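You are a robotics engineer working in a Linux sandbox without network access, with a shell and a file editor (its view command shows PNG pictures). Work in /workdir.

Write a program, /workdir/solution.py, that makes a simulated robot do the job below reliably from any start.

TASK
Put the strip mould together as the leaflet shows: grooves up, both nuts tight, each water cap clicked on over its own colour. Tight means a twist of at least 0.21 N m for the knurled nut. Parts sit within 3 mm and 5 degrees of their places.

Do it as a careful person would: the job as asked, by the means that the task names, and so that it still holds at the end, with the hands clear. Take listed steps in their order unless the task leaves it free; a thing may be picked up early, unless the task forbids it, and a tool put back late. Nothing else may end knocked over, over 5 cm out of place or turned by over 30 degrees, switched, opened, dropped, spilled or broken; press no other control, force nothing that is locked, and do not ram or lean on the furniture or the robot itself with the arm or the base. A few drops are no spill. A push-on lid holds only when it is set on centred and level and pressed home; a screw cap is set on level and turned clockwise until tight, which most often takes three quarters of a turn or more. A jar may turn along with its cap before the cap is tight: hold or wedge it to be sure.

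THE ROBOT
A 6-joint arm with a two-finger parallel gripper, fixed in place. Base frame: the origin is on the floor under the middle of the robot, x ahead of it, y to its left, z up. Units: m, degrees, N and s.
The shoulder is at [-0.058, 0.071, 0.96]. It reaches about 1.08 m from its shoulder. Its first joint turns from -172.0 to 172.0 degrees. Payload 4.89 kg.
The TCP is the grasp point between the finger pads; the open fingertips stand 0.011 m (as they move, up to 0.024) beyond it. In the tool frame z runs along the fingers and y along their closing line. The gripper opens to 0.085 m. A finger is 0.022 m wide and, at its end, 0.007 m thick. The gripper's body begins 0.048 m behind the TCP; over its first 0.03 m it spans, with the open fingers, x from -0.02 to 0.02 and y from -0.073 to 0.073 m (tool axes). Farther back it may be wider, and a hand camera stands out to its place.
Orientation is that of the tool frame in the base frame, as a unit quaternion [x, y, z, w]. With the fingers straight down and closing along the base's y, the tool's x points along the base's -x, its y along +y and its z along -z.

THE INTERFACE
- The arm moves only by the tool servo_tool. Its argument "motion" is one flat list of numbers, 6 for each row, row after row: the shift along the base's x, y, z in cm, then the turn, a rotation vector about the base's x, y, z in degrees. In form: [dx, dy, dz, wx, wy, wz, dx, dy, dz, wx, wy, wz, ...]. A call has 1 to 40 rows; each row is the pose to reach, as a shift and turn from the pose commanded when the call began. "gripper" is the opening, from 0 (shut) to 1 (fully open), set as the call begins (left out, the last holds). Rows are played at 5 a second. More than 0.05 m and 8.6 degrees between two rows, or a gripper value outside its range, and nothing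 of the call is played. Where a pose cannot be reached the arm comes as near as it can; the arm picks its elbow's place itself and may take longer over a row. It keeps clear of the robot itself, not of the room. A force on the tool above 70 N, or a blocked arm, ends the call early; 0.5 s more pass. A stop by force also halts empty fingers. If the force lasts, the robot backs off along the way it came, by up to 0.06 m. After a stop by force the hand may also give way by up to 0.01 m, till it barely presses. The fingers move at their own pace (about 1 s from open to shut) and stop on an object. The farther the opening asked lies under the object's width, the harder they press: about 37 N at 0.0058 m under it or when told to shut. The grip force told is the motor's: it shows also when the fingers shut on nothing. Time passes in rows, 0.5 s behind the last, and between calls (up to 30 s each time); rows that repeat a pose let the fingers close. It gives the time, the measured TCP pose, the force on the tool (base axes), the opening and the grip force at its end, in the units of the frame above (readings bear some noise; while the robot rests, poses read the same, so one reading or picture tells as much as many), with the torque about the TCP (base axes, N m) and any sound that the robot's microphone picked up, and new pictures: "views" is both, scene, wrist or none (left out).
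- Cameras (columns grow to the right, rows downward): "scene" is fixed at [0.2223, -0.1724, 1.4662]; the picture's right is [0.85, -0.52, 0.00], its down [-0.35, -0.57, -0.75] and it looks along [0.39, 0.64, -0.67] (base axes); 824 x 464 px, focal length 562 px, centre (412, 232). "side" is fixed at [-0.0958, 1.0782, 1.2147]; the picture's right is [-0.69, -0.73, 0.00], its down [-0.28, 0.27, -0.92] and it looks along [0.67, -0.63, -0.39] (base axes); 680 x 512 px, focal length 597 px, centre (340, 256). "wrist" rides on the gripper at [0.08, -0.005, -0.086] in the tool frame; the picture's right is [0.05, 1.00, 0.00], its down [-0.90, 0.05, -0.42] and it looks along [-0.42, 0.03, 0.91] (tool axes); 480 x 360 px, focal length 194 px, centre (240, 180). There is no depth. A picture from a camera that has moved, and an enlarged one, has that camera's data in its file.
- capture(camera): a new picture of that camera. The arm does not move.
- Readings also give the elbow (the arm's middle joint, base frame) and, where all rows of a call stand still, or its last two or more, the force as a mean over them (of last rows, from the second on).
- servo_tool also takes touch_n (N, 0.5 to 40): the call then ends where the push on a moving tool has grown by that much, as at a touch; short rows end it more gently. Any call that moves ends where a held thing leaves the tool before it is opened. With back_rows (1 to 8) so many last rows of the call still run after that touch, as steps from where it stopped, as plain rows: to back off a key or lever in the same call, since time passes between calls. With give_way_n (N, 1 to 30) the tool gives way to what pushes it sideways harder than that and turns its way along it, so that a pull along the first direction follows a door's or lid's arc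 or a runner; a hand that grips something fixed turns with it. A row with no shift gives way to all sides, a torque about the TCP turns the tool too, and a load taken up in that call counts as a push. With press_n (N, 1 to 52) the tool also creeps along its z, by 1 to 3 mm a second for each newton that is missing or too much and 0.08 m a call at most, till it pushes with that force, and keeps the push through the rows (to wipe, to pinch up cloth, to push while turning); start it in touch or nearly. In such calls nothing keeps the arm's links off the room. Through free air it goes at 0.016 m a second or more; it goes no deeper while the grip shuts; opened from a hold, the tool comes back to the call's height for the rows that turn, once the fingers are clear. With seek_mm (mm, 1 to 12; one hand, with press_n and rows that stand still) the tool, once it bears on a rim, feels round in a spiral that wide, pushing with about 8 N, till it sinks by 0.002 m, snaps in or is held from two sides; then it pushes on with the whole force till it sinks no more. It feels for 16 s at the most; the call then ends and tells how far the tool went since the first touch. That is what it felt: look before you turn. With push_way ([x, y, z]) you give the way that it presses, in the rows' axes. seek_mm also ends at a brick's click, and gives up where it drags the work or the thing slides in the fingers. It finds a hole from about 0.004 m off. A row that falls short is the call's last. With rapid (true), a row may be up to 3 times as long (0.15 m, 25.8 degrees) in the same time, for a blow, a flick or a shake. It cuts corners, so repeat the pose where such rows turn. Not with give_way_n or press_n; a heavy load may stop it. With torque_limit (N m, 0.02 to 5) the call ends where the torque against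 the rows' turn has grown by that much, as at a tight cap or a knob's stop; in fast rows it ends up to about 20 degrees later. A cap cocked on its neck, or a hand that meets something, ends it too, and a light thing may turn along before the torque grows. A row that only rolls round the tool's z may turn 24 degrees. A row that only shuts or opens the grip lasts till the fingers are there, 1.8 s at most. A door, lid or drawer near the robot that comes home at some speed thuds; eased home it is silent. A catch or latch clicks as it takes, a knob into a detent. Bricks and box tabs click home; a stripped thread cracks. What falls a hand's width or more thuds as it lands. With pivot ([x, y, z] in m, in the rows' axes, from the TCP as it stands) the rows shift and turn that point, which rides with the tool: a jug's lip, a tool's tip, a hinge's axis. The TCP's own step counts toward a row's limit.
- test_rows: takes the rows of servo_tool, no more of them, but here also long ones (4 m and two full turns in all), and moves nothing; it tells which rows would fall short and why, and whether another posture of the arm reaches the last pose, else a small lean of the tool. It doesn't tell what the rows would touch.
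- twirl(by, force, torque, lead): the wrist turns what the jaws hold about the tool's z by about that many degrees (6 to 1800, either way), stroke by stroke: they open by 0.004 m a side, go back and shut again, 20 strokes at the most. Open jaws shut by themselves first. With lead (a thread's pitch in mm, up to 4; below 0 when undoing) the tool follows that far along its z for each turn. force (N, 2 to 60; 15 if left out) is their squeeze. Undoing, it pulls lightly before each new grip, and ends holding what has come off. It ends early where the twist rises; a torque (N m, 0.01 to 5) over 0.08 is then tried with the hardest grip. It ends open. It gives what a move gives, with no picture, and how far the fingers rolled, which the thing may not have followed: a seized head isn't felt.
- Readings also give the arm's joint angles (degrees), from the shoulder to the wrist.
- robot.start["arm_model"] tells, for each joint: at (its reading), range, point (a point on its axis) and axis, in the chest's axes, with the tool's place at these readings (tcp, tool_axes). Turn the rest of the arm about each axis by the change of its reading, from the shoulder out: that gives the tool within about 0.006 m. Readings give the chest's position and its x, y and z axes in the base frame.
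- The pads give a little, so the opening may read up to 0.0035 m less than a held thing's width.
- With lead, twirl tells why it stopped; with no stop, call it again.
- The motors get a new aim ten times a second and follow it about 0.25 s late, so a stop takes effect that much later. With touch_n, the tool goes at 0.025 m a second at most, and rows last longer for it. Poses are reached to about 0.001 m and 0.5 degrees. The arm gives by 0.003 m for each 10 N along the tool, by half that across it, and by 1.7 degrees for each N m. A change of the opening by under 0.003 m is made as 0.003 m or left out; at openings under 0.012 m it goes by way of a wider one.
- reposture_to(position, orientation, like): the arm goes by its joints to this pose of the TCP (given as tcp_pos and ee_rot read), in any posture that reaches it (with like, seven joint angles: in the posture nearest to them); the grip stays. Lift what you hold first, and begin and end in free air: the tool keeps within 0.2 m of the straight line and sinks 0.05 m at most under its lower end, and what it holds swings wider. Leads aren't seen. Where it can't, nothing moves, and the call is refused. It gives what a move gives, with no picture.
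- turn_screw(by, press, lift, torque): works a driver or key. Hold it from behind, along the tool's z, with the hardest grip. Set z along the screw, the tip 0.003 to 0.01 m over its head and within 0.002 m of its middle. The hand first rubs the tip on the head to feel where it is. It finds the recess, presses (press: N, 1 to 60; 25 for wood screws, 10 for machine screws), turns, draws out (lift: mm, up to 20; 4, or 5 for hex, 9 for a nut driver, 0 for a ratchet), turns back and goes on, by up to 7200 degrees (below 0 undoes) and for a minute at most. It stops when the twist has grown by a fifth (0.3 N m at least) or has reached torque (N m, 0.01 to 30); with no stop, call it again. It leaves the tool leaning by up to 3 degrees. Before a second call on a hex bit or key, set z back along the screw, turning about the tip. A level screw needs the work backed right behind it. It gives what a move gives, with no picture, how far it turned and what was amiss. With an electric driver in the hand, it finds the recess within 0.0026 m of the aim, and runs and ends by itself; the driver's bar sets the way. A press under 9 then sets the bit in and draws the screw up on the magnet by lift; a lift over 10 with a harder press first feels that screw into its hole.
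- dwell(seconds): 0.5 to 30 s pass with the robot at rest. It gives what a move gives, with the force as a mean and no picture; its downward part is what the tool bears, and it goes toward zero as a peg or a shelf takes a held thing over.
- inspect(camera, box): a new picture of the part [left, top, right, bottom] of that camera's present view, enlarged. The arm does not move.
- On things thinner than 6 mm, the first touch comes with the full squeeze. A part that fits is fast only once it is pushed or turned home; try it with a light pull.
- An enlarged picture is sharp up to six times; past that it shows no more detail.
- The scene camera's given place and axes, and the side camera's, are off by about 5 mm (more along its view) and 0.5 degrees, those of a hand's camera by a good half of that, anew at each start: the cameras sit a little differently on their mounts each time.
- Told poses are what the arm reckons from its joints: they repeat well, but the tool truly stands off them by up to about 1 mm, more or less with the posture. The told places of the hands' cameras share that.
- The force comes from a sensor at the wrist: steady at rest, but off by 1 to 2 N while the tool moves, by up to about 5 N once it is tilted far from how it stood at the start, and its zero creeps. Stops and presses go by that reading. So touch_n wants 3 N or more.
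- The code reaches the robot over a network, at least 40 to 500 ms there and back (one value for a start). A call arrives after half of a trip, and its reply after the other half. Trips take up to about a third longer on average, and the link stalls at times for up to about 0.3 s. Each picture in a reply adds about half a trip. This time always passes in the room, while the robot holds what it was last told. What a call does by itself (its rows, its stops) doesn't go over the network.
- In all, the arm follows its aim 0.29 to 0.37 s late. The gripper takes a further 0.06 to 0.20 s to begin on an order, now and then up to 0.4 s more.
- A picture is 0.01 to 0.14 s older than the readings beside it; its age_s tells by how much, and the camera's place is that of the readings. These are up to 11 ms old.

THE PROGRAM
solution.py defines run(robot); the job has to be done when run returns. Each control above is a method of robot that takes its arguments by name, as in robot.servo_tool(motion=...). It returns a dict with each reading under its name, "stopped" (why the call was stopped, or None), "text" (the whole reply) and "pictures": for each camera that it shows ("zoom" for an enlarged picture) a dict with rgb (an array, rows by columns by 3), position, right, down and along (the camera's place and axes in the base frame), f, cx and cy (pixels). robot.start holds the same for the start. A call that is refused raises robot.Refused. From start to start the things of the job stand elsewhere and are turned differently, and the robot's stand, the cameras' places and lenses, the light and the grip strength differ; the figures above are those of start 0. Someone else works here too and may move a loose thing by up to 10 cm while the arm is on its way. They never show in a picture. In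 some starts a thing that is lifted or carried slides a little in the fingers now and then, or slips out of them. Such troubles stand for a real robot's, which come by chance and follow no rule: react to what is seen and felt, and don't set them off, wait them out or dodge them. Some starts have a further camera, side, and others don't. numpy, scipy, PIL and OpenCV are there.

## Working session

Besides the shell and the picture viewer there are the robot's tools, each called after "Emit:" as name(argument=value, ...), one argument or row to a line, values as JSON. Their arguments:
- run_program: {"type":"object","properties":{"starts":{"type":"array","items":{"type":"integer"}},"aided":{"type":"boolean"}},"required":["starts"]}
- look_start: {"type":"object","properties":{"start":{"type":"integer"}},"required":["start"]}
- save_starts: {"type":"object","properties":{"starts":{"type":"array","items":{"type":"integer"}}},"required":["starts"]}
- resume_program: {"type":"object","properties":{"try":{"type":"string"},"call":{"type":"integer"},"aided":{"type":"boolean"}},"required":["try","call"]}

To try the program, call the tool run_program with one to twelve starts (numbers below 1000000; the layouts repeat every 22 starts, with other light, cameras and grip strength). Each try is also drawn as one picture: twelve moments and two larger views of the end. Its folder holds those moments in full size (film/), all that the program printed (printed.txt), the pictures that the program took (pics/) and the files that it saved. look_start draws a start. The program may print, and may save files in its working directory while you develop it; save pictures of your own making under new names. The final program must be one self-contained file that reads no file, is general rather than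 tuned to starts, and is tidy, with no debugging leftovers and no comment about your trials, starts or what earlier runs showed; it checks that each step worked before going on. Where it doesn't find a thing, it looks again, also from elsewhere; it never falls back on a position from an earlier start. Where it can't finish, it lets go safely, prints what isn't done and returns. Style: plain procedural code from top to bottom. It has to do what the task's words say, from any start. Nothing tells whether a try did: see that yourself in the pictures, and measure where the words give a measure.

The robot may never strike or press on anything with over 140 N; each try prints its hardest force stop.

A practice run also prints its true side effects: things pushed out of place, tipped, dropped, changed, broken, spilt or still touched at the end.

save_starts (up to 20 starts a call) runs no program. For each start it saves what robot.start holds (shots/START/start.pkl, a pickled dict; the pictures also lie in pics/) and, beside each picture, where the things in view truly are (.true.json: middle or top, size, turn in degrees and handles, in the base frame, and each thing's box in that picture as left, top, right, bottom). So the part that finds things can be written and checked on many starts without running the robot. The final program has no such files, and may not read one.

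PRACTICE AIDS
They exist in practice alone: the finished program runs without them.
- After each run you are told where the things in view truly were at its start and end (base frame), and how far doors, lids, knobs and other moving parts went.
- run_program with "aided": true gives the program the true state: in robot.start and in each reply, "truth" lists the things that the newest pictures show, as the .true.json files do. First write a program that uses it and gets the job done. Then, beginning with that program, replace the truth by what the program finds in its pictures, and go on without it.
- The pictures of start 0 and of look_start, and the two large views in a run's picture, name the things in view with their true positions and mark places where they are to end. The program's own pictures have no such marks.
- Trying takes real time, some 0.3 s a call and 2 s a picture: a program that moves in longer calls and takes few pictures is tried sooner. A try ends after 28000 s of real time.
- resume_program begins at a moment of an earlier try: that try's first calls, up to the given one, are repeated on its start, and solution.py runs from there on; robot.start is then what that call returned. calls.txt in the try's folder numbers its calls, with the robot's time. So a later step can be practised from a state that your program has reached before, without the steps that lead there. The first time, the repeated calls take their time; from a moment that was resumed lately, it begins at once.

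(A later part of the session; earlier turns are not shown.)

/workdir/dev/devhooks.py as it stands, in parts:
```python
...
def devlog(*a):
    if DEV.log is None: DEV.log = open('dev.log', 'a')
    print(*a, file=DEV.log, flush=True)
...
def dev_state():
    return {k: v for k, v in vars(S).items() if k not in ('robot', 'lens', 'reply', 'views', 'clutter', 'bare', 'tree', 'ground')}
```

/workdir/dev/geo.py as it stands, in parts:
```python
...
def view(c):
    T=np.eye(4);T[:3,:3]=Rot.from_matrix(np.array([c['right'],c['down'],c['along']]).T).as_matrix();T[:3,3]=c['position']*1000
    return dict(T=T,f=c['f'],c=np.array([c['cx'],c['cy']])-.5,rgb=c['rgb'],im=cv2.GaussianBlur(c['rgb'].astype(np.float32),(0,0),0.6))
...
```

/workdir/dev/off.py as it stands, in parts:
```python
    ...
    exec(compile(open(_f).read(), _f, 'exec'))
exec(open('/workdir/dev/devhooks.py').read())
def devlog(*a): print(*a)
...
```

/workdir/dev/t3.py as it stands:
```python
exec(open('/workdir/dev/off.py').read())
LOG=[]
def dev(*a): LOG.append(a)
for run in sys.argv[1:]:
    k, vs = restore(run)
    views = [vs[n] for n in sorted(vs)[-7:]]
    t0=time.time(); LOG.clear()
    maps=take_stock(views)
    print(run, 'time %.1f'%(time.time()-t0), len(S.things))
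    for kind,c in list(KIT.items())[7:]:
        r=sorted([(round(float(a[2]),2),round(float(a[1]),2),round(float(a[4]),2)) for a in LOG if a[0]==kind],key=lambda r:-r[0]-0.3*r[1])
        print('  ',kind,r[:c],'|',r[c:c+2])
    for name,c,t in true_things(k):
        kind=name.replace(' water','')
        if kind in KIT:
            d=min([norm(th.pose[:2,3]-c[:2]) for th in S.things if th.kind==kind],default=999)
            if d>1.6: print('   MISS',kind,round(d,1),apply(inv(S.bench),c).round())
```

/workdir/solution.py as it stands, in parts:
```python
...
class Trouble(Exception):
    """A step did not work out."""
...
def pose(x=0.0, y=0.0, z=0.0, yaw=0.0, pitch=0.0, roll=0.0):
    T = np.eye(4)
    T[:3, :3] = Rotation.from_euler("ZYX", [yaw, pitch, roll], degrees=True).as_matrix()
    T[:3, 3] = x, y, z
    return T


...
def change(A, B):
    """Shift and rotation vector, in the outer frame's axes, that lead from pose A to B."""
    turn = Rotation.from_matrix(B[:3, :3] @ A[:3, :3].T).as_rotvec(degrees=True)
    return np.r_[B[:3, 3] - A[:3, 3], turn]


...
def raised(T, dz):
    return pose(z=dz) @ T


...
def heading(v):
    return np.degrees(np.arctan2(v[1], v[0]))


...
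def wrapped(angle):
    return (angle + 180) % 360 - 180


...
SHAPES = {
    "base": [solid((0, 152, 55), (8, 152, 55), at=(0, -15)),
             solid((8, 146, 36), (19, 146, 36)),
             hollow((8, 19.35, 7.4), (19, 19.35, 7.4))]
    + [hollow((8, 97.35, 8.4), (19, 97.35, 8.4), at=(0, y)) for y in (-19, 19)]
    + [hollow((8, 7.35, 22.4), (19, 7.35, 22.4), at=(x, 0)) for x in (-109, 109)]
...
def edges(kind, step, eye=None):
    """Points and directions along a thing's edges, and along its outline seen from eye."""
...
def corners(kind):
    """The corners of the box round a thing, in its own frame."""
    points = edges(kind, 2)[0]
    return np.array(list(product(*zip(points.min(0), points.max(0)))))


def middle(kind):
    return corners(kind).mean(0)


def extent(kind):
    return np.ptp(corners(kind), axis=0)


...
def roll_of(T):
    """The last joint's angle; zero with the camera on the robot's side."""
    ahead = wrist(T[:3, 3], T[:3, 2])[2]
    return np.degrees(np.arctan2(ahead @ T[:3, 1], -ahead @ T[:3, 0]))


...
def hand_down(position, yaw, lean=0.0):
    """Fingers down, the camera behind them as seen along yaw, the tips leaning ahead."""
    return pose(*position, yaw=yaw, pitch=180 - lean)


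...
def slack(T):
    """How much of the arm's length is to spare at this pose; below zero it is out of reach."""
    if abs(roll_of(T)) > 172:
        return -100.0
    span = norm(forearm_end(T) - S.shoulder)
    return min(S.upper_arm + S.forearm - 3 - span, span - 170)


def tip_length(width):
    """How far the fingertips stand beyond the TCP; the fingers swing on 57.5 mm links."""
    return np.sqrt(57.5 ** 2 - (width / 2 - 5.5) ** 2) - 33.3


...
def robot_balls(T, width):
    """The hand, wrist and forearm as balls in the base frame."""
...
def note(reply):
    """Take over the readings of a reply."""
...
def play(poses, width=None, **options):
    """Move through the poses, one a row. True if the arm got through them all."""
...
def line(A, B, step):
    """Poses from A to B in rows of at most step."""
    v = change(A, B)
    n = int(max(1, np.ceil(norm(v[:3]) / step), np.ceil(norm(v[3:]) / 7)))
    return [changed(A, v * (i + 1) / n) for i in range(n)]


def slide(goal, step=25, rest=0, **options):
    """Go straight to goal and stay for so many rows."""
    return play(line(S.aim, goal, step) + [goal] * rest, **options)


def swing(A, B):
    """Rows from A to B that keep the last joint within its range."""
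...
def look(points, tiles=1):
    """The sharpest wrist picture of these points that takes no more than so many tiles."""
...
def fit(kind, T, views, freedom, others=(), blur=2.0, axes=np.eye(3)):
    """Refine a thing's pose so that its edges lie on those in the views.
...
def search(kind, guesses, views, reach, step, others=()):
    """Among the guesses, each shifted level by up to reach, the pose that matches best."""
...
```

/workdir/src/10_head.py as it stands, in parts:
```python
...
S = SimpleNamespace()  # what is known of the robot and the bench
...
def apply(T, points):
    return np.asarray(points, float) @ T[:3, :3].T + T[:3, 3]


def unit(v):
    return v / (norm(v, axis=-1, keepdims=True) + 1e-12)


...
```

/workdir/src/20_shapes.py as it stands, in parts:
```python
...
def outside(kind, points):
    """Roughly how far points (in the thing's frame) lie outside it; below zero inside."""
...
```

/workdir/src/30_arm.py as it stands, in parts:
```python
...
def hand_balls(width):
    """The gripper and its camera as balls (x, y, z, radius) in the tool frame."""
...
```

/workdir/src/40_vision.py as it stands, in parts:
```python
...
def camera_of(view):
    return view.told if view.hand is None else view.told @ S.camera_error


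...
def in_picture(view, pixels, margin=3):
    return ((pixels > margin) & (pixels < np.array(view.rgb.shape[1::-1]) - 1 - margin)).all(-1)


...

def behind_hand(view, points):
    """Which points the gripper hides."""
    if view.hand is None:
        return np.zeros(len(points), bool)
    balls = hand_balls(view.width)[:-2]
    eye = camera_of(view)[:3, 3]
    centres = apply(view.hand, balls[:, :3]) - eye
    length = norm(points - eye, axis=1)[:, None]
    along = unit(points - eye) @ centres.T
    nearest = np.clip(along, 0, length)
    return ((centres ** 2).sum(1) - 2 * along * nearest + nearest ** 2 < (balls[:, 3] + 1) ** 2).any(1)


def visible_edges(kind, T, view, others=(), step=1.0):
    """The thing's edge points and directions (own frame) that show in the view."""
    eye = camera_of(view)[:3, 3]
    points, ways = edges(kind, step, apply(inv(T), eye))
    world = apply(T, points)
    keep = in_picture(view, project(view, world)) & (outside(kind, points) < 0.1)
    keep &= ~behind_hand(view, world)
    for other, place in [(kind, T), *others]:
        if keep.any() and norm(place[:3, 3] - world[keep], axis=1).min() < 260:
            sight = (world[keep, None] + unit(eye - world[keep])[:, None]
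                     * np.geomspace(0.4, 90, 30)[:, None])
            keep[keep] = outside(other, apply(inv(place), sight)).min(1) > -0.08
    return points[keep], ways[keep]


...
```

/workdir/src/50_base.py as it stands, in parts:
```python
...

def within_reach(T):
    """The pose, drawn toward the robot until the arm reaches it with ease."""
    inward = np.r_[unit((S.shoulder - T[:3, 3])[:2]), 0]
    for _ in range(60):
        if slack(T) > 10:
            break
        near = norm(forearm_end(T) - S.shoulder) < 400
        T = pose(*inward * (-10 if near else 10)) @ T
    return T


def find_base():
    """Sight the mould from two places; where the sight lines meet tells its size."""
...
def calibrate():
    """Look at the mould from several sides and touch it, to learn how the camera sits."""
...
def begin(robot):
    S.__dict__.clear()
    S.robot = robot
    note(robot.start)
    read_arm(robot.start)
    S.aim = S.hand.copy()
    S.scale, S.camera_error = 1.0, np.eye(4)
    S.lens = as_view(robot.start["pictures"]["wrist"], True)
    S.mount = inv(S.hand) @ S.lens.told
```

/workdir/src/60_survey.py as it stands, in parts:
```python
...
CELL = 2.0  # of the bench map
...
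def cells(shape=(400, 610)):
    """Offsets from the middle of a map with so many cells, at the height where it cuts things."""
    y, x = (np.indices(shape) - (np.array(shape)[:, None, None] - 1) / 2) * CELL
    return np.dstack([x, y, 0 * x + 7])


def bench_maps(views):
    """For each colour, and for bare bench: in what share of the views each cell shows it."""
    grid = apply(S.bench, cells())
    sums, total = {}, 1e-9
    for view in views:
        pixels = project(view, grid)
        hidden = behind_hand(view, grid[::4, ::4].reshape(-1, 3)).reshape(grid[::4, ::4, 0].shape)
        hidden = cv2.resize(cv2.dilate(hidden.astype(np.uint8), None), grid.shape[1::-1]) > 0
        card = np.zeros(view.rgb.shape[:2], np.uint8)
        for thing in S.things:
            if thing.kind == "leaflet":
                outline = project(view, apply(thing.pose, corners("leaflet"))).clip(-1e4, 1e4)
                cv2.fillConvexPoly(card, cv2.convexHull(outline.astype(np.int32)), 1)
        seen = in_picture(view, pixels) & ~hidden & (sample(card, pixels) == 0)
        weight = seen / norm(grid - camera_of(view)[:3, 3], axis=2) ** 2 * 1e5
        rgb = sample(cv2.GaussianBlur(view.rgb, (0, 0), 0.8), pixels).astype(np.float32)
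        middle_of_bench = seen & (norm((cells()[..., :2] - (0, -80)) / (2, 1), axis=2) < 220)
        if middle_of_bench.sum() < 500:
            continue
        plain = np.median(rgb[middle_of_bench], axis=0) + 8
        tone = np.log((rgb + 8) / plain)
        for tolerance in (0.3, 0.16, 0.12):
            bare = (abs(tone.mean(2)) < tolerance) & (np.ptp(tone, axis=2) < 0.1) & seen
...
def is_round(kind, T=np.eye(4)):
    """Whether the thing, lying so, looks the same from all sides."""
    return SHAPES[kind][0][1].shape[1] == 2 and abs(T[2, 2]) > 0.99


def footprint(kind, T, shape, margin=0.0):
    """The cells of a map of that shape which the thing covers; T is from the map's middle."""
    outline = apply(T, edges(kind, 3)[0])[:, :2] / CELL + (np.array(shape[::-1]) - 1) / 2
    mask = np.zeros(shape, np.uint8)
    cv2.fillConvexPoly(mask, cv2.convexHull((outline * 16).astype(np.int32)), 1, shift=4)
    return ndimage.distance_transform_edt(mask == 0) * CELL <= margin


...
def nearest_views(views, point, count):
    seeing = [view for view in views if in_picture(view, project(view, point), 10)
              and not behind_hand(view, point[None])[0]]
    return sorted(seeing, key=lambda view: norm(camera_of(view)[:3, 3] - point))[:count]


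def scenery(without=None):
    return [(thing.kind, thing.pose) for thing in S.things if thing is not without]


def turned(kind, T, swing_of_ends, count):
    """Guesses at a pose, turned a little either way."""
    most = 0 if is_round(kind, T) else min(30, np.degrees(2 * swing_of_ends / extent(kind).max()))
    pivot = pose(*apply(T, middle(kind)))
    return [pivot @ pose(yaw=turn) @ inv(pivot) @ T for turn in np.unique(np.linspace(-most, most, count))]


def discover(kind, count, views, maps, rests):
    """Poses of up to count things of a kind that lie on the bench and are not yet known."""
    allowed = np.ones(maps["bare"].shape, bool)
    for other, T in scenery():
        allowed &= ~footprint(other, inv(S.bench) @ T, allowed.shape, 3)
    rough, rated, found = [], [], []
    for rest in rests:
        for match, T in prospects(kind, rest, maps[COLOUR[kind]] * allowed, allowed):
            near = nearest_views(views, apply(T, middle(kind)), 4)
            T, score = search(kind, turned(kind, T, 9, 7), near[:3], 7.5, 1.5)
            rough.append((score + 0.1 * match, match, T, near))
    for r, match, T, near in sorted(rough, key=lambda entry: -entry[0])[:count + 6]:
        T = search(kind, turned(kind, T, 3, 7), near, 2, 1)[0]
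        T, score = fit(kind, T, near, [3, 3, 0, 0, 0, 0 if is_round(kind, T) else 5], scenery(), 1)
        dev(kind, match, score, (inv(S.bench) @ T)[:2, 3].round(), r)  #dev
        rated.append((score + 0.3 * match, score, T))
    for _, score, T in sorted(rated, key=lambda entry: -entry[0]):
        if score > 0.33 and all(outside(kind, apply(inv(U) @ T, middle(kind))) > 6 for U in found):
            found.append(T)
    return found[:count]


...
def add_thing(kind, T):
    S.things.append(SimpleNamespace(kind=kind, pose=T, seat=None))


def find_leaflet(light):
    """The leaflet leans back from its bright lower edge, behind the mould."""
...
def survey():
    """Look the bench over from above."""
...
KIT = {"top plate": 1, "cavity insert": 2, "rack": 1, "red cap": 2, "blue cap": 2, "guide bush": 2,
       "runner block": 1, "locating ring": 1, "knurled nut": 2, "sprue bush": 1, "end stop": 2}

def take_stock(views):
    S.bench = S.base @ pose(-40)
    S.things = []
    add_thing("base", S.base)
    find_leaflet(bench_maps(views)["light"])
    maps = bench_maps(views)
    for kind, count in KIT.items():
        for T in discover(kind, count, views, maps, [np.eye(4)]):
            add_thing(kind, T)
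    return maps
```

```bash
cd /workdir && python3 - <<'EOF'
p='src/40_vision.py'; s=open(p).read()
a=s.index('def behind_hand'); b=s.index('def visible_edges')
s=s[:a]+'''def hidden(view, points):
    """Which points the gripper or the leaflet hides."""
    eye = camera_of(view)[:3, 3]
    covered = np.zeros(len(points), bool)
    if view.hand is not None:
        balls = hand_balls(view.width)[:-2]
        centres = apply(view.hand, balls[:, :3]) - eye
        along = unit(points - eye) @ centres.T
        nearest = np.clip(along, 0, norm(points - eye, axis=1)[:, None])
        covered |= ((centres ** 2).sum(1) - 2 * along * nearest + nearest ** 2 < (balls[:, 3] + 1) ** 2).any(1)
    for leaflet in things("leaflet"):
        a, b = apply(inv(leaflet.pose), eye), apply(inv(leaflet.pose), points)
        crossing = a + (b - a) * (a[2] + 1) / (a[2] - b[:, 2:] + 1e-9)
        covered |= (a[2] * b[:, 2] < 0) & (outside("leaflet", crossing) < 8)
    return covered


'''+s[b:]
s=s.replace('behind_hand','hidden')
open(p,'w').write(s)
p='src/60_survey.py'; s=open(p).read()
a=s.index('        hidden = behind_hand'); b=s.index('        weight = seen')
s=s[:a]+'''        covered = hidden(view, grid[::4, ::4].reshape(-1, 3)).reshape(grid[::4, ::4, 0].shape)
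        covered = cv2.resize(cv2.dilate(covered.astype(np.uint8), None), grid.shape[1::-1]) > 0
        seen = in_picture(view, pixels) & ~covered
'''+s[b:]
s=s.replace('behind_hand','hidden')
s=s.replace("turned(kind, T, 9, 7), near[:3]","turned(kind, T, 18, 11), near[:3]").replace("min(30, np.degrees","min(60, np.degrees")
open(p,'w').write(s)
p='src/20_shapes.py'; s=open(p).read()
s+='''def things(kind):
    return [thing for thing in S.things if thing.kind == kind]


'''
open(p,'w').write(s)
p='src/50_base.py'; s=open(p).read()
s=s.replace("    S.robot = robot\n","    S.robot, S.things = robot, []\n")
open(p,'w').write(s)
EOF
(python3 dev/t3.py runs/009_start8  > /tmp/o1 &  python3 dev/t3.py runs/009_start6 >/tmp/o2; wait); cat /tmp/o1 /tmp/o2 | grep -v ring
```

```text
runs/009_start8 time 21.3 19
   knurled nut [(0.63, 0.91, 0.76), (0.66, 0.77, 0.84)] | [(0.29, 0.7, 0.44), (0.27, 0.67, 0.39)]
   sprue bush [(0.49, 0.77, 0.46)] | [(0.23, 0.6, 0.31), (0.17, 0.7, 0.29)]
   end stop [(0.71, 0.8, 0.67), (0.72, 0.65, 0.57)] | [(0.36, 0.7, 0.43), (0.25, 0.84, 0.43)]
runs/009_start6 time 21.6 19
   knurled nut [(0.72, 0.79, 0.76), (0.64, 0.66, 0.61)] | [(0.28, 0.67, 0.29), (0.24, 0.65, 0.28)]
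   sprue bush [(0.48, 0.69, 0.51)] | [(0.26, 0.73, 0.27), (0.23, 0.75, 0.27)]
   end stop [(0.7, 0.7, 0.67), (0.58, 0.62, 0.46)] | [(0.26, 0.75, 0.38), (0.25, 0.76, 0.39)]
```

```bash
cd /workdir && python3 - <<'EOF'
p='src/60_survey.py'; s=open(p).read()
a=s.index('def take_stock')
s=s[:a]+'''def take_stock(views):
    S.bench = S.base @ pose(-40)
    S.things = []
    add_thing("base", S.base)
    find_leaflet(bench_maps(views)["light"])
    maps = bench_maps(views)
    for kind, count in KIT.items():
        for T in discover(kind, count, views, maps, [np.eye(4)]):
            add_thing(kind, T)
    for rack in things("rack"):
        rated = []
        for x in (-45, 0, 45):
            T = rack.pose @ pose(x * S.scale, 0, 4 * S.scale)
            near = nearest_views(views, T[:3, 3], 4)
            T = search("guide pillar", [T], near, 3, 1, scenery())[0]
            rated.append(fit("guide pillar", T, near, [3, 3, 0, 0, 0, 0], scenery(), 1))
        dev('pillars', [round(r[1], 2) for r in rated])  #dev
        for T, score in sorted(rated, key=lambda entry: -entry[1])[:2]:
            add_thing("guide pillar", T)
    known = np.zeros(maps["bare"].shape, bool)
    for kind, T in scenery():
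        known |= footprint(kind, inv(S.bench) @ T, known.shape, 12)
    rest = ndimage.binary_opening((maps["bare"] < 0.15) & ~known, iterations=2)
    _, patches, boxes, _ = cv2.connectedComponentsWithStats(rest.astype(np.uint8))
    small = (boxes[:, 2:4].max(1) * CELL < 250)[patches] & ndimage.binary_erosion(rest)
    S.clutter = np.vstack([apply(raised(S.bench, z), cells()[small]) for z in (-3, 5, 13)])
    S.bare = maps["bare"]
    return maps


'''
open(p,'w').write(s)
EOF
cat > src/70_ways.py <<'EOF'
# ---------------------------------------------------------------- keeping clear

def surface(kind):
    """Points all over a thing's skin, in its own frame."""
    if kind not in S.skins:
        box, step = corners(kind), 8 if kind == "leaflet" else 2.5
        axes = [np.linspace(a, b, int((b - a) / step) + 2) for a, b in zip(box[0], box[-1])]
        grid = np.stack(np.meshgrid(*axes), -1).reshape(-1, 3)
        gap = outside(kind, grid)
        S.skins[kind] = np.vstack([grid[(gap < 0.01) & (gap > -step)], edges(kind, step)[0]])
    return S.skins[kind]


def obstacles(without=None):
    return cKDTree(np.vstack([S.clutter] + [apply(T, surface(kind)) for kind, T in scenery(without)]))


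def clearance(poses, width, tree, load=()):
    """The least gap between the robot, with the points of its load, and all else."""
    balls = [robot_balls(T, width) for T in poses]
    balls += [np.c_[apply(T, load), np.zeros(len(load))] for T in poses if len(load)]
    balls = np.vstack(balls)
    nearest = tree.query(balls[:, :3], distance_upper_bound=70)[0]
    return (np.minimum(nearest, balls[:, 2] - S.table + 6) - balls[:, 3]).min()


def before_leaflet(T):
    """The pose, drawn forward to where the hand turns clear of the leaflet."""
    card = things("leaflet")[0].pose
    back = np.cross([0, 0, 1], card[:3, 0])
    return pose(*-back * max(0, (T[:3, 3] - card[:3, 3]) @ back + 150)) @ T


def travel(goal, width=None):
    """Go to goal by the lowest way on which the robot and its load keep clear."""
    tree = obstacles(S.held)
    load = apply(S.grip, edges(S.held.kind, 6)[0]) if S.held else ()
    opening = max(S.width, width or 0)

    def is_clear(rows, gap):
        rows = [T for A, B in zip(rows, rows[1:]) for T in line(A, B, 14)]
        return min(map(slack, rows)) > -1 and clearance(rows, opening, tree, load) > gap

    gaps = [min(6, clearance([T], opening, tree, load)) - 2 for T in (S.aim, goal)]
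    lowest = max(S.aim[2, 3], goal[2, 3], S.table + (0 if S.held else 110))
    for rise in (0, 10, 20, 30, 45, 60, 80, 120):
        up, over = (within_reach(raised(T, lowest + rise - T[2, 3]), 0) for T in (S.aim, goal))
        if not (is_clear([S.aim, up], gaps[0]) and is_clear([goal, over], gaps[1])):
            continue
        for stops in ([], [before_leaflet(up)], [before_leaflet(over)],
                      [before_leaflet(up), before_leaflet(over)]):
            stops = [up] + stops + [over]
            rows = [up] + [T for A, B in zip(stops, stops[1:]) for T in swing(A, B)]
            if is_clear(rows, 10):
                dev('travel rise', rise, 'stops', len(stops))  #dev
                if not play(line(S.aim, up, 20) + rows + line(over, goal, 20) + [goal], width):
                    raise Trouble("the arm was stopped on its way")
                return
    raise Trouble("there is no clear way")


# ---------------------------------------------------------------- gripping

# Height of the fingertips over a part's foot when it is held for putting in.
GRIP_HEIGHT = {"runner block": 13.5, "cavity insert": 14.5, "end stop": 13.5, "guide pillar": 35,
               "top plate": 1.5, "guide bush": 12.5, "sprue bush": 12.5, "locating ring": 1.5,
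               "knurled nut": 4, "red cap": 4, "blue cap": 4}


def grips(kind, T, lean=0.0, shift=0.0, height=None):
    """Hand poses, each with the width it shuts on, that take the thing lying at T."""
    centre = apply(T, middle(kind))
    skin = apply(T, edges(kind, 2)[0])
    height = GRIP_HEIGHT[kind] * S.scale if height is None else height
    foot = skin[:, 2].min() if T[2, 2] < 0.99 else T[2, 3]
    flattest = T[:3, np.argmin(abs(T[2, :3]) - [0, 0, 0.3])]
    found = []
    for yaw in heading(flattest) + np.arange(0, 360, 15 if is_round(kind, T) else 90):
        tips = apply(pose(*centre[:2], foot + height + 11 * abs(np.sin(np.radians(lean))), yaw), [shift, 0, 0])
        H = hand_down(tips, yaw, lean)
        width = np.ptp(skin @ H[:3, 1])
        if width < 70:
            found.append((H @ pose(z=-tip_length(width)), width))
    return found


def room_for(H, width, tree):
    """How freely the open hand comes down to H."""
    way_in = [H, H @ pose(z=-15), H @ pose(z=-50), raised(H, 25)]
    return min(slack(T) for T in way_in) > 0 and clearance(way_in, width, tree)


def check(thing, reach=6, freedom=(3, 3, 0, 0, 0, 5), tiles=1):
    """Look at a thing where it is thought to be; if it is there, take over its pose."""
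    kind, T = thing.kind, thing.pose
    box = corners(kind)
    view = look(apply(T, box + np.sign(box - middle(kind)) * [reach, reach, 0]), tiles)
    freedom = np.array(freedom) * [1, 1, 1, 1, 1, not is_round(kind, T)]
    T = search(kind, turned(kind, T, reach / 2, 7), [view], reach, 0.75, scenery(thing))[0]
    T, score = fit(kind, T, [view], freedom, scenery(thing), 1)
    dev('check', kind, score, change(inv(S.base) @ thing.pose, inv(S.base) @ T).round(2))  #dev
    if score > 0.3:
        thing.pose = T
    return score > 0.3


def pick(thing, H, width):
    """Take the thing up with the hand at H."""
    kind, wanted = thing.kind, inv(thing.pose) @ H
    travel(H @ pose(z=-50), width + 12)
    if not check(thing, tiles=1 if extent(kind).max() < 100 else 4):
        raise Trouble("it is not where it was")
    H = thing.pose @ wanted
    slide(H @ pose(z=-28))
    if not slide(H, step=5, touch_n=6):
        raise Trouble("the fingers met something")
    play([H], width=0)
    if abs(S.width - width + 1) > 3.5:
        raise Trouble("the fingers did not shut on it")
    grip = inv(S.hand) @ thing.pose
    grip[1, 3] -= apply(grip, middle(kind))[1]
    thing.pose = S.hand @ grip
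    check(thing, 2, tiles=1 if extent(kind).max() < 100 else 4)
    S.held, S.grip = thing, inv(S.hand) @ thing.pose
    dev('grip', S.width - width, change(inv(wanted), S.grip).round(2))  #dev


def let_go(by=8):
    play([S.aim], width=S.width + by)
    S.held = None


EOF
python3 - <<'EOF'
p='/workdir/src/50_base.py'; s=open(p).read()
s=s.replace('''def within_reach(T):
    """The pose, drawn toward the robot until the arm reaches it with ease."""''','''def within_reach(T, spare=10):
    """The pose, drawn toward the robot until the arm reaches it with so much to spare."""''').replace("if slack(T) > 10:","if slack(T) > spare:")
s=s.replace("    S.robot, S.things = robot, []\n","    S.robot, S.things, S.skins, S.held = robot, [], {}, None\n")
open(p,'w').write(s)
p='/workdir/dev/devhooks.py'; s=open(p).read()
s=s.replace("'tree', 'ground')","'tree', 'ground', 'skins')")
s+='''
def dev_save(name):
    with open(name, 'wb') as f: pickle.dump(({k: v for k, v in vars(S).items() if k not in ('robot', 'reply')}, SHAPES), f)
def dev_load(robot, name):
    d, sh = pickle.load(open(name, 'rb'))
    S.__dict__.update(d); SHAPES.update(sh); S.robot = robot; note(robot.start)
'''
open(p,'w').write(s)
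EOF
cat > dev/e6.py <<'EOF'


SEATS = [("runner block", (0, 0, 8, 0), 20), ("cavity insert", (0, 19, 8, 0), 20), ("cavity insert", (0, -19, 8, 0), 20),
  ("end stop", (109, 0, 8, 90), 20), ("end stop", (-109, 0, 8, 90), 20), ("guide pillar", (-130, 0, 8, 0), 20), ("guide pillar", (130, 0, 8, 0), 20),
  ("top plate", (0, 0, 30, 0), 65), ("guide bush", (130, 0, 31, 0), 65), ("guide bush", (-130, 0, 31, 0), 65), ("sprue bush", (0, 0, 31, 0), 42),
  ("locating ring", (0, 0, 42, 0), 53), ("knurled nut", (62, 0, 42, 0), 57), ("red cap", (110, -55.9, 18, 0), 30), ("blue cap", (55, -55.9, 18, 0), 30)]

def run(robot):
    begin(robot)
    find_base()
    calibrate()
    take_stock(survey())
    dev_save('stock.pkl')
    for kind, (x, y, z, yaw), mouth in SEATS:
        devlog('=====', kind, x, y)
        seat = S.base @ pose(x * S.scale, y * S.scale, z * S.scale, yaw)
        depth = (mouth - z) * S.scale
        plans = []
        for thing in things(kind):
            if thing.seat is not None: continue
            tree = obstacles(thing)
            for H, w in grips(kind, thing.pose):
                a = room_for(H, w + 12, tree)
                if a is False: continue
                for H2, w2 in grips(kind, seat):
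                    if abs(w - w2) < 2 and abs(wrapped(heading(H2[:, 0]) - heading(S.base[:, 0])) % 90) < 1 or abs(w - w2) < 2 and abs(wrapped(heading(H2[:, 0]) - heading(S.base[:, 0])) % 90) > 89:
                        b = room_for(raised(H2, 8), w + 8, tree)
                        if b is not False:
                            plans.append((min(a, 6) + min(b, 6) - abs(roll_of(H)) / 100 - abs(roll_of(H2)) / 100 + (w / 10 if kind == 'end stop' else -w / 10), a, b, thing, H, w, H2))
        _, a, b, thing, H, w, H2 = max(plans, key=lambda p: p[0])
        dev('plan', a, b, w, roll_of(H), roll_of(H2))
        seat = H2 @ inv(H) @ thing.pose
        try:
            f0 = S.force[2]
            pick(thing, H, w)
            slide(raised(S.aim, 20), step=6, rest=3)
            dev('weight', f0 - S.force[2])
            travel(raised(seat, depth + 5) @ inv(S.grip))
            play([S.aim] * 2)
            thing.pose = S.hand @ S.grip
            view = look(apply(thing.pose, corners(kind) * [1.3, 1.3, 1]), 1 if extent(kind).max() < 100 else 4)
            wide = look(apply(seat, np.array(list(product((-70, 70), (-70, 70), (0,))))), 4)
            for fr in ([2, 2, 0, 0, 0, 0], [2, 2, 2, 0, 0, 0], [2, 2, 2, 3, 3, 0 if is_round(kind) else 3]):
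                T, sc = fit(kind, thing.pose, [view], fr, scenery(thing), 1, S.hand[:3, :3])
                dev('inhand', sc, change(S.grip, inv(S.hand) @ T).round(2))
            base = S.things[0]
            for fr in ([2, 2, 2, 0, 0, 1], [2, 2, 0, 0, 0, 0]):
                B, sc = fit('base', S.base, [wide], fr, scenery(base), 1)
                dev('base', sc, change(inv(S.base) @ seat, inv(S.base) @ B @ inv(S.base) @ seat).round(2))
            seat = B @ inv(S.base) @ seat
            goal = seat @ inv(S.grip)
            slide(raised(goal, depth + 3))
            ok = slide(raised(goal, -2), step=2, touch_n=10)
            play([S.aim] * 3)
            dev('RESULT', kind, ok, change(inv(S.base) @ goal, inv(S.base) @ S.hand).round(2))
            if 'cap' in kind:
                for f in (15, 25, 35, 45):
                    play([S.aim] * 5, press_n=f)
                    S.aim = S.hand.copy()
                    dev('RESULT', kind, f, change(inv(S.base) @ goal, inv(S.base) @ S.hand).round(2))
                    if 'click' in S.reply['text']: break
            if 'nut' in kind:
                for _ in range(3):
                    note(robot.twirl(by=1800, force=20, torque=0.35, lead=1.25))
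                    devlog(S.reply['text'])
                    S.aim = S.hand.copy()
                    dev('RESULT', kind, change(inv(S.base) @ goal, inv(S.base) @ S.hand).round(2))
                    look(apply(seat, corners(kind) * 2), 1)
                    if S.reply['stopped']: break
            let_go()
            thing.pose = thing.seat = seat
            slide(raised(S.aim, 45), step=12, rest=1)
            check(thing, 3, (1, 1, 5, 0, 0, 1), tiles=1 if extent(kind).max() < 100 else 4)
        except Trouble as e:
            devlog('TROUBLE', e)
            break
EOF
cat src/[1-9]0*.py dev/devhooks.py dev/e6.py > solution.py; python3 dev/t3.py runs/009_start8
```

```text
runs/009_start8 time 19.8 21
   locating ring [(0.76, 0.92, 0.87)] | [(0.2, 0.85, 0.51), (0.17, 0.83, 0.44)]
   knurled nut [(0.63, 0.91, 0.76), (0.66, 0.77, 0.84)] | [(0.29, 0.7, 0.44), (0.27, 0.67, 0.39)]
   sprue bush [(0.49, 0.77, 0.46)] | [(0.23, 0.6, 0.31), (0.17, 0.7, 0.29)]
   end stop [(0.71, 0.8, 0.67), (0.72, 0.65, 0.57)] | [(0.36, 0.7, 0.43), (0.25, 0.84, 0.43)]
```

Emit:
run_program(
  starts=[10],
)

```text
start 10: the program ran to its end; ended at 791 s after 435 calls; force stops 0; side effects: the hand isn't clear of water cap; picture: runs/010_start10/film.png
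truly, at the start (base frame, m): mould base middle [0.619, 0.419, 0.771], turned -83.0 degrees; guide pillar middle [0.641, 0.196, 0.775], turned 35.0 degrees; cavity insert middle [0.529, 0.608, 0.753], turned -2.0 degrees; end stop middle [0.487, 0.139, 0.753], turned -103.0 degrees; guide bush middle [0.398, 0.548, 0.752], turned -140.0 degrees; guide pillar middle [0.687, 0.203, 0.775], turned 45.0 degrees; cavity insert middle [0.561, 0.654, 0.753], turned 7.0 degrees; end stop middle [0.554, 0.058, 0.753], turned 90.0 degrees; guide bush middle [0.488, 0.218, 0.752], turned -64.0 degrees; runner block middle [0.788, 0.102, 0.753], turned 106.0 degrees; top plate middle [0.478, 0.427, 0.748], turned -94.0 degrees; sprue bush middle [0.403, 0.447, 0.753], turned 133.0 degrees; locating ring middle [0.638, 0.072, 0.746], turned -18.0 degrees; knurled nut middle [0.489, 0.059, 0.75], turned -167.0 degrees; knurled nut middle [0.421, 0.19, 0.75], turned -66.0 degrees; blue water cap middle [0.43, 0.242, 0.751], turned -6.0 degrees
truly, at the end (base frame, m): mould base middle [0.619, 0.419, 0.771], turned -83.0 degrees; guide pillar middle [0.652, 0.287, 0.78], turned 32.0 degrees; cavity insert middle [0.615, 0.419, 0.761], turned 97.0 degrees; end stop middle [0.649, 0.309, 0.761], turned -83.0 degrees; guide bush middle [0.617, 0.556, 0.784], turned 174.0 degrees; guide pillar middle [0.617, 0.555, 0.78], turned 42.0 degrees; cavity insert middle [0.655, 0.424, 0.761], turned 98.0 degrees; end stop middle [0.62, 0.534, 0.761], turned -83.0 degrees; guide bush middle [0.652, 0.287, 0.784], turned -65.0 degrees; runner block middle [0.635, 0.421, 0.761], turned -83.0 degrees; top plate middle [0.634, 0.421, 0.779], turned -83.0 degrees; sprue bush middle [0.634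, 0.422, 0.785], turned 103.0 degrees; locating ring middle [0.634, 0.422, 0.79], turned -4.0 degrees; knurled nut middle [0.489, 0.059, 0.75], turned -167.0 degrees; knurled nut middle [0.643, 0.357, 0.793], turned 179.0 degrees; blue water cap middle [0.43, 0.242, 0.751], turned -6.0 degrees
```

```bash
cd /workdir && sed -n '/=====/,$p' runs/010_start10/dev.log | grep -v "^      mv\|view\|travel\|^clock\|^tcp\|^ee_rot\|^joint\|^elbow\|^chest\|^wrist_f" | cut -c1-260
```

```text
===== runner block 0 0
   plan 5.92 10.907 14.516 71.93 -72.135
   check runner block 0.851 [ 0.45 -0.03  0.    0.    0.    0.21]
   check runner block 0.768 [0.32 0.46 0.   0.   0.   0.63]
   grip -0.016 [-0.47  0.43  0.   -0.11  0.23 -0.56]
   weight 1.87
   inhand 0.78 [ 0.3  -0.35  0.   -0.    0.    0.  ]
   inhand 0.86 [ 0.67 -0.34 -0.58 -0.    0.    0.  ]
   inhand 0.907 [ 0.71 -0.77 -0.61  0.61  0.1   0.9 ]
   base 0.552 [-0.   -0.   -0.6   0.   -0.   -0.03]
   base 0.485 [ 0.03 -0.06  0.    0.    0.   -0.  ]
   RESULT runner block True [-0.4  -0.69  0.11  0.23  0.07 -0.13]
   check runner block 0.705 [ 0.3   0.18  1.14  0.   -0.   -1.52]
===== cavity insert 0 19
   plan 15.963 0.62 16.59 36.668 -72.617
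   check cavity insert 0.603 [0.3  1.24 0.   0.   0.   0.02]
   check cavity insert 0.62 [-0.1  -1.04  0.    0.    0.    0.05]
   grip 0.21 [ 1.2   0.11 -0.2  -0.14  0.45  0.07]
   weight 6.41
   inhand 0.646 [ 0.23  0.06  0.    0.   -0.    0.  ]
   inhand 0.65 [ 0.36  0.05  0.41  0.   -0.    0.  ]
   inhand 0.741 [ 0.18 -0.11 -0.23  0.33 -0.11  0.09]
   base 0.519 [ 0.03 -0.15 -0.26  0.   -0.   -0.04]
   base 0.499 [-0.03 -0.13  0.   -0.    0.    0.  ]
   RESULT cavity insert False [-0.07  0.44  8.21 -0.18  0.12 -0.03]
   check cavity insert 0.596 [ 0.08  0.07  0.31  0.   -0.   -0.  ]
===== cavity insert 0 -19
   plan 13.294 0.625 16.59 44.095 -71.627
   check cavity insert 0.624 [ 0.12  0.43  0.    0.    0.   -0.01]
   check cavity insert 0.634 [-0.26 -2.27  0.    0.   -0.    0.03]
   grip 0.21 [ 2.01 -0.04 -0.39 -0.34  0.01  0.15]
   weight 5.46
   inhand 0.681 [-0.04  0.25  0.    0.   -0.   -0.  ]
   inhand 0.704 [-0.09  0.25 -0.3   0.   -0.   -0.  ]
   inhand 0.744 [ 0.24 -0.13 -0.91  1.09 -0.35 -0.03]
   base 0.569 [ 0.14 -0.43 -0.86 -0.    0.   -0.06]
   base 0.378 [ 0.14 -0.66  0.    0.    0.   -0.  ]
   RESULT cavity insert False [ 0.48  0.17  9.31  0.39  0.03 -0.1 ]
   check cavity insert 0.498 [-0.19  0.21 -2.22 -0.    0.   -0.02]
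===== end stop 109 0
   plan 22.267 3.57 45.622 -76.671 -81.469
   check end stop 0.898 [ 0.1  -0.27  0.    0.    0.    0.05]
   check end stop 0.731 [ 0.06 -0.23  0.    0.   -0.    0.23]
   grip -0.122 [ 0.6   0.15  0.25  0.2  -0.43 -0.04]
   weight 0.19
   inhand 0.732 [ 0.1  -0.27  0.    0.   -0.    0.  ]
   inhand 0.792 [-0.33 -0.26  0.59  0.   -0.    0.  ]
   inhand 0.873 [-0.3  -0.26  0.35 -0.04 -0.52 -0.06]
   base 0.543 [-0.11 -0.45 -1.6   0.    0.   -0.02]
   base 0.468 [ 0.28 -0.24  0.    0.    0.   -0.  ]
   RESULT end stop True [-0.54 -0.52  0.31 -0.11 -0.61  0.08]
   check end stop 0.774 [ 0.   -0.06  0.22 -0.   -0.    0.07]
===== end stop -109 0
   plan 14.221 3.644 45.622 81.225 -63.912
   check end stop 0.897 [ 0.39 -0.24  0.    0.    0.   -0.18]
   check end stop 0.716 [ 0.31  0.18  0.   -0.    0.    0.13]
   grip -0.122 [-1.68  0.16  0.03  0.32 -0.65  0.02]
   weight 0.7
   inhand 0.782 [ 0.3 -0.5  0.  -0.   0.   0. ]
   inhand 0.786 [ 0.19 -0.5   0.15 -0.    0.    0.  ]
   inhand 0.809 [ 0.14 -0.48  0.07 -0.23 -0.31 -0.3 ]
   base 0.556 [-0.39 -0.04  0.1   0.    0.    0.  ]
   base 0.543 [-0.42 -0.04  0.    0.    0.    0.  ]
   RESULT end stop True [-0.84 -0.54 -0.1  -0.06 -0.3   0.02]
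   check end stop 0.886 [-0.06 -0.22  0.18 -0.   -0.   -0.02]
===== guide pillar -130 0
   plan 22.17 22.52 12.253 -2.671 27.537
   check guide pillar 0.672 [0.04 0.07 0.   0.   0.   0.  ]
   check guide pillar 0.696 [ 0.15 -0.37  0.    0.    0.    0.  ]
   grip 0.247 [-0.71 -0.22 -0.47  0.15 -0.45  0.13]
   weight 1.39
   inhand 0.804 [ 0.16  0.18  0.    0.   -0.   -0.  ]
   inhand 0.829 [-0.11  0.17  0.33  0.   -0.   -0.  ]
   inhand 0.844 [ 0.04  0.19 -0.14 -0.02 -0.27 -0.  ]
   base 0.619 [-0.4   0.09 -0.09 -0.    0.   -0.01]
   base 0.573 [-0.41  0.06  0.    0.    0.   -0.  ]
   RESULT guide pillar True [-0.19 -0.52 -0.04 -0.23  0.01  0.51]
   check guide pillar 0.796 [-0.42 -0.13  0.5   0.    0.    0.  ]
===== guide pillar 130 0
   plan 22.185 22.482 12.253 -2.879 6.624
   check guide pillar 0.704 [-0.05  0.25  0.    0.    0.    0.  ]
   check guide pillar 0.594 [ 0.2  -0.18  0.    0.    0.    0.  ]
   grip 0.247 [-0.97 -0.22 -0.07  0.04 -0.46  0.47]
   weight 0.76
   inhand 0.649 [-0.35  0.36  0.   -0.   -0.   -0.  ]
   inhand 0.673 [ 0.04  0.38 -0.51 -0.   -0.   -0.  ]
   inhand 0.849 [ 0.09  0.21 -0.63  0.38 -0.07 -0.  ]
   base 0.607 [ 0.27 -0.05  0.07  0.   -0.    0.02]
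   base 0.608 [ 0.28 -0.05  0.    0.    0.   -0.  ]
   RESULT guide pillar True [ 0.19  0.03 -0.15 -0.11  0.12  0.29]
   check guide pillar 0.804 [-0.07 -0.36  0.46  0.    0.    0.  ]
===== top plate 0 0
   plan 10.683 14.343 58.064 -52.577 -72.135
   check top plate 0.524 [ 0.14 -0.9   0.    0.    0.    0.42]
   check top plate 0.31 [ 0.09 -0.06  0.    0.    0.   -0.48]
   grip 0.236 [ 1.29  0.01  0.66  0.23 -0.41  0.62]
   weight 4.67
   inhand 0.31 [ 0.02 -0.32 -0.    0.   -0.    0.  ]
   inhand 0.324 [-0.23 -0.31  0.42  0.   -0.    0.  ]
   inhand 0.464 [-1.29  0.    1.58 -0.69  0.3  -0.37]
   base 0.472 [-0.15 -0.11 -1.21  0.    0.   -0.01]
   base 0.484 [ 0.08  0.42  0.    0.    0.   -0.  ]
   RESULT top plate True [-0.39 -0.75  0.2   0.19 -0.07 -0.  ]
   check top plate 0.637 [-0.51 -0.35  0.27 -0.   -0.    0.38]
===== guide bush 130 0
   plan 20.013 10.232 24.84 3.253 6.622
   check guide bush 0.761 [ 0.09 -0.23  0.    0.    0.    0.  ]
   check guide bush 0.505 [-0.    0.55  0.    0.    0.    0.  ]
   grip -0.44 [-1.87 -0.04  0.31  0.26 -0.44  0.07]
   weight 0.37
   inhand 0.511 [ 0.59  0.16  0.   -0.    0.   -0.  ]
   inhand 0.513 [ 0.38  0.14  0.3  -0.    0.   -0.  ]
   inhand 0.707 [ 0.63 -0.85  0.36  3.63  1.51 -0.  ]
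   base 0.678 [ 0.34  0.03 -0.    0.   -0.    0.04]
   base 0.662 [ 0.38  0.    0.    0.    0.   -0.  ]
   RESULT guide bush True [-0.82 -0.36  0.06 -0.2   0.47 -0.  ]
   check guide bush 0.845 [-0.53 -0.68  0.13  0.    0.    0.  ]
===== guide bush -130 0
   plan 20.014 9.534 24.857 -6.208 27.535
   check guide bush 0.606 [-0.15  0.1   0.    0.    0.    0.  ]
   check guide bush 0.513 [ 0.04 -0.03  0.    0.    0.    0.  ]
   grip -0.457 [ 0.46 -0.08 -0.17  0.41 -0.57  0.22]
   weight 0.32
   inhand 0.557 [-0.41  0.02 -0.   -0.   -0.   -0.  ]
   inhand 0.563 [-0.57  0.01  0.22 -0.   -0.   -0.  ]
   inhand 0.647 [-0.36 -0.48  0.    1.78  0.13  0.  ]
   base 0.735 [-0.33  0.11  0.07 -0.    0.   -0.01]
   base 0.688 [-0.34  0.1   0.   -0.    0.    0.  ]
   RESULT guide bush True [-0.85 -0.26  0.27 -0.42  0.35  0.43]
   check guide bush 0.84 [-0.8  -0.22  0.03  0.    0.    0.  ]
===== sprue bush 0 0
   plan 19.902 10.883 22.8 1.198 17.865
   check sprue bush 0.705 [-0.2   0.01  0.    0.    0.    0.  ]
   check sprue bush 0.51 [-0.14 -0.49  0.    0.    0.    0.  ]
   grip 0.4 [-0.17  0.34  0.21  0.15 -0.43  0.31]
   weight 0.85
   inhand 0.522 [-0.74  0.06  0.    0.   -0.   -0.  ]
   inhand 0.566 [-0.11  0.08 -0.86  0.   -0.   -0.  ]
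   inhand 0.742 [-0.34 -1.11 -0.59  3.13  0.04 -0.  ]
   base 0.62 [-0.01 -0.05  0.34  0.   -0.    0.01]
   base 0.589 [-0.01 -0.01  0.    0.    0.    0.  ]
   RESULT sprue bush True [-1.05 -0.29  0.36 -0.57  0.26  0.33]
   check sprue bush 0.804 [-0.59 -0.26  0.42  0.    0.    0.  ]
===== locating ring 0 0
   plan 9.563 11.592 41.438 1.339 17.865
   check locating ring 0.627 [-0.05  0.16  0.    0.    0.    0.  ]
   check locating ring 0.533 [0.   0.16 0.   0.   0.   0.  ]
   grip -0.538 [-1.39  0.02 -0.25  0.18 -0.7   0.16]
   weight 0.29
   inhand 0.598 [-0.05  0.27 -0.    0.    0.    0.  ]
   inhand 0.589 [ 0.01  0.27 -0.07  0.    0.    0.  ]
   inhand 0.59 [ 0.15  0.25 -0.26  0.75  0.86 -0.  ]
   base 0.627 [-0.32  0.03  0.27 -0.   -0.    0.01]
   base 0.601 [-0.3   0.06  0.    0.    0.    0.  ]
   RESULT locating ring True [-0.7  -0.42  0.16 -0.54  0.13  0.25]
   check locating ring 0.754 [-0.8  -0.49  0.04  0.    0.    0.  ]
===== knurled nut 62 0
   plan 11.513 13.756 30.484 1.051 12.68
   check knurled nut 0.524 [-0.01 -0.01  0.    0.    0.    0.  ]
   check knurled nut 0.534 [-0.2   0.25  0.    0.    0.    0.  ]
   grip -0.584 [-1.02  0.18 -0.15  0.14 -0.34  0.41]
   weight 1.43
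   inhand 0.612 [-0.32 -0.16  0.    0.    0.   -0.  ]
   inhand 0.611 [-0.38 -0.16  0.07  0.    0.   -0.  ]
   inhand 0.631 [-0.02 -0.15 -0.18 -0.09  0.95 -0.  ]
   base 0.649 [ 0.12  0.1   0.02 -0.    0.   -0.01]
   base 0.586 [ 0.12  0.11  0.    0.    0.   -0.  ]
   RESULT knurled nut False [-0.3   0.08  9.55 -0.24 -0.1   0.11]
mean force: [0.66, -0.92, 0.93]
torque: [0.15, 0.12, -0.01]
width: 0.0452
grip_force: 0.2
fingers rolled: 1040.0
strokes: 7
   RESULT knurled nut [   0.24    0.31    4.35   -1.1    -1.15 -139.34]
mean force: [0.05, 1.11, -0.07]
torque: [-0.17, 0.0, -0.01]
width: 0.0452
grip_force: 0.1
fingers rolled: 900.0
strokes: 6
   RESULT knurled nut [  -0.23    0.57    0.55   -0.33   -0.75 -139.75]
mean force: [-0.58, -0.1, 0.37]
torque: [0.0, -0.05, 0.0]
width: 0.0452
grip_force: 0.1
fingers rolled: 665.0
strokes: 6
stopped: the twist at the wrist rose to the torque asked for
   RESULT knurled nut [  0.06   0.53  -1.45  -0.43   0.24 -53.55]
   check knurled nut 0.58 [ 0.22 -0.22 -0.14  0.    0.    0.  ]
===== red cap 110 -55.9
   plan 10.754 9.488 16.543 6.211 9.256
   check red cap 0.656 [0.12 0.27 0.   0.   0.   0.  ]
   check red cap 0.754 [-0.16 -0.11  0.    0.    0.    0.  ]
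   grip -0.043 [-0.2   0.19  0.09  0.   -0.    0.06]
   weight -0.73
   inhand 0.661 [-0.55 -0.11  0.    0.    0.   -0.  ]
   inhand 0.72 [ 0.05 -0.11 -0.76  0.    0.   -0.  ]
   inhand 0.739 [ 0.11 -0.1  -0.71 -0.07  0.4  -0.  ]
   base 0.81 [ 0.05 -0.17 -0.23 -0.    0.   -0.04]
   base 0.796 [ 0.1  -0.24  0.    0.    0.    0.  ]
   RESULT red cap True [-0.1   0.21  0.84 -0.01 -0.11  0.47]
   RESULT red cap 15 [-0.1   0.21  0.74 -0.01 -0.11  0.47]
   RESULT red cap 25 [-0.06 -0.2  -0.06  0.11 -0.12  0.47]
   RESULT red cap 35 [ 0.05  0.6  -3.16  0.22 -0.13  0.47]
   RESULT red cap 45 [ 0.07  0.79 -4.36  0.34 -0.02  0.47]
   check red cap 0.697 [ 0.28 -0.49  0.98  0.    0.    0.  ]
===== blue cap 55 -55.9
   plan 10.753 9.484 16.534 3.015 14.512
   check blue cap 0.678 [0.22 0.23 0.   0.   0.   0.  ]
TROUBLE the fingers met something
```

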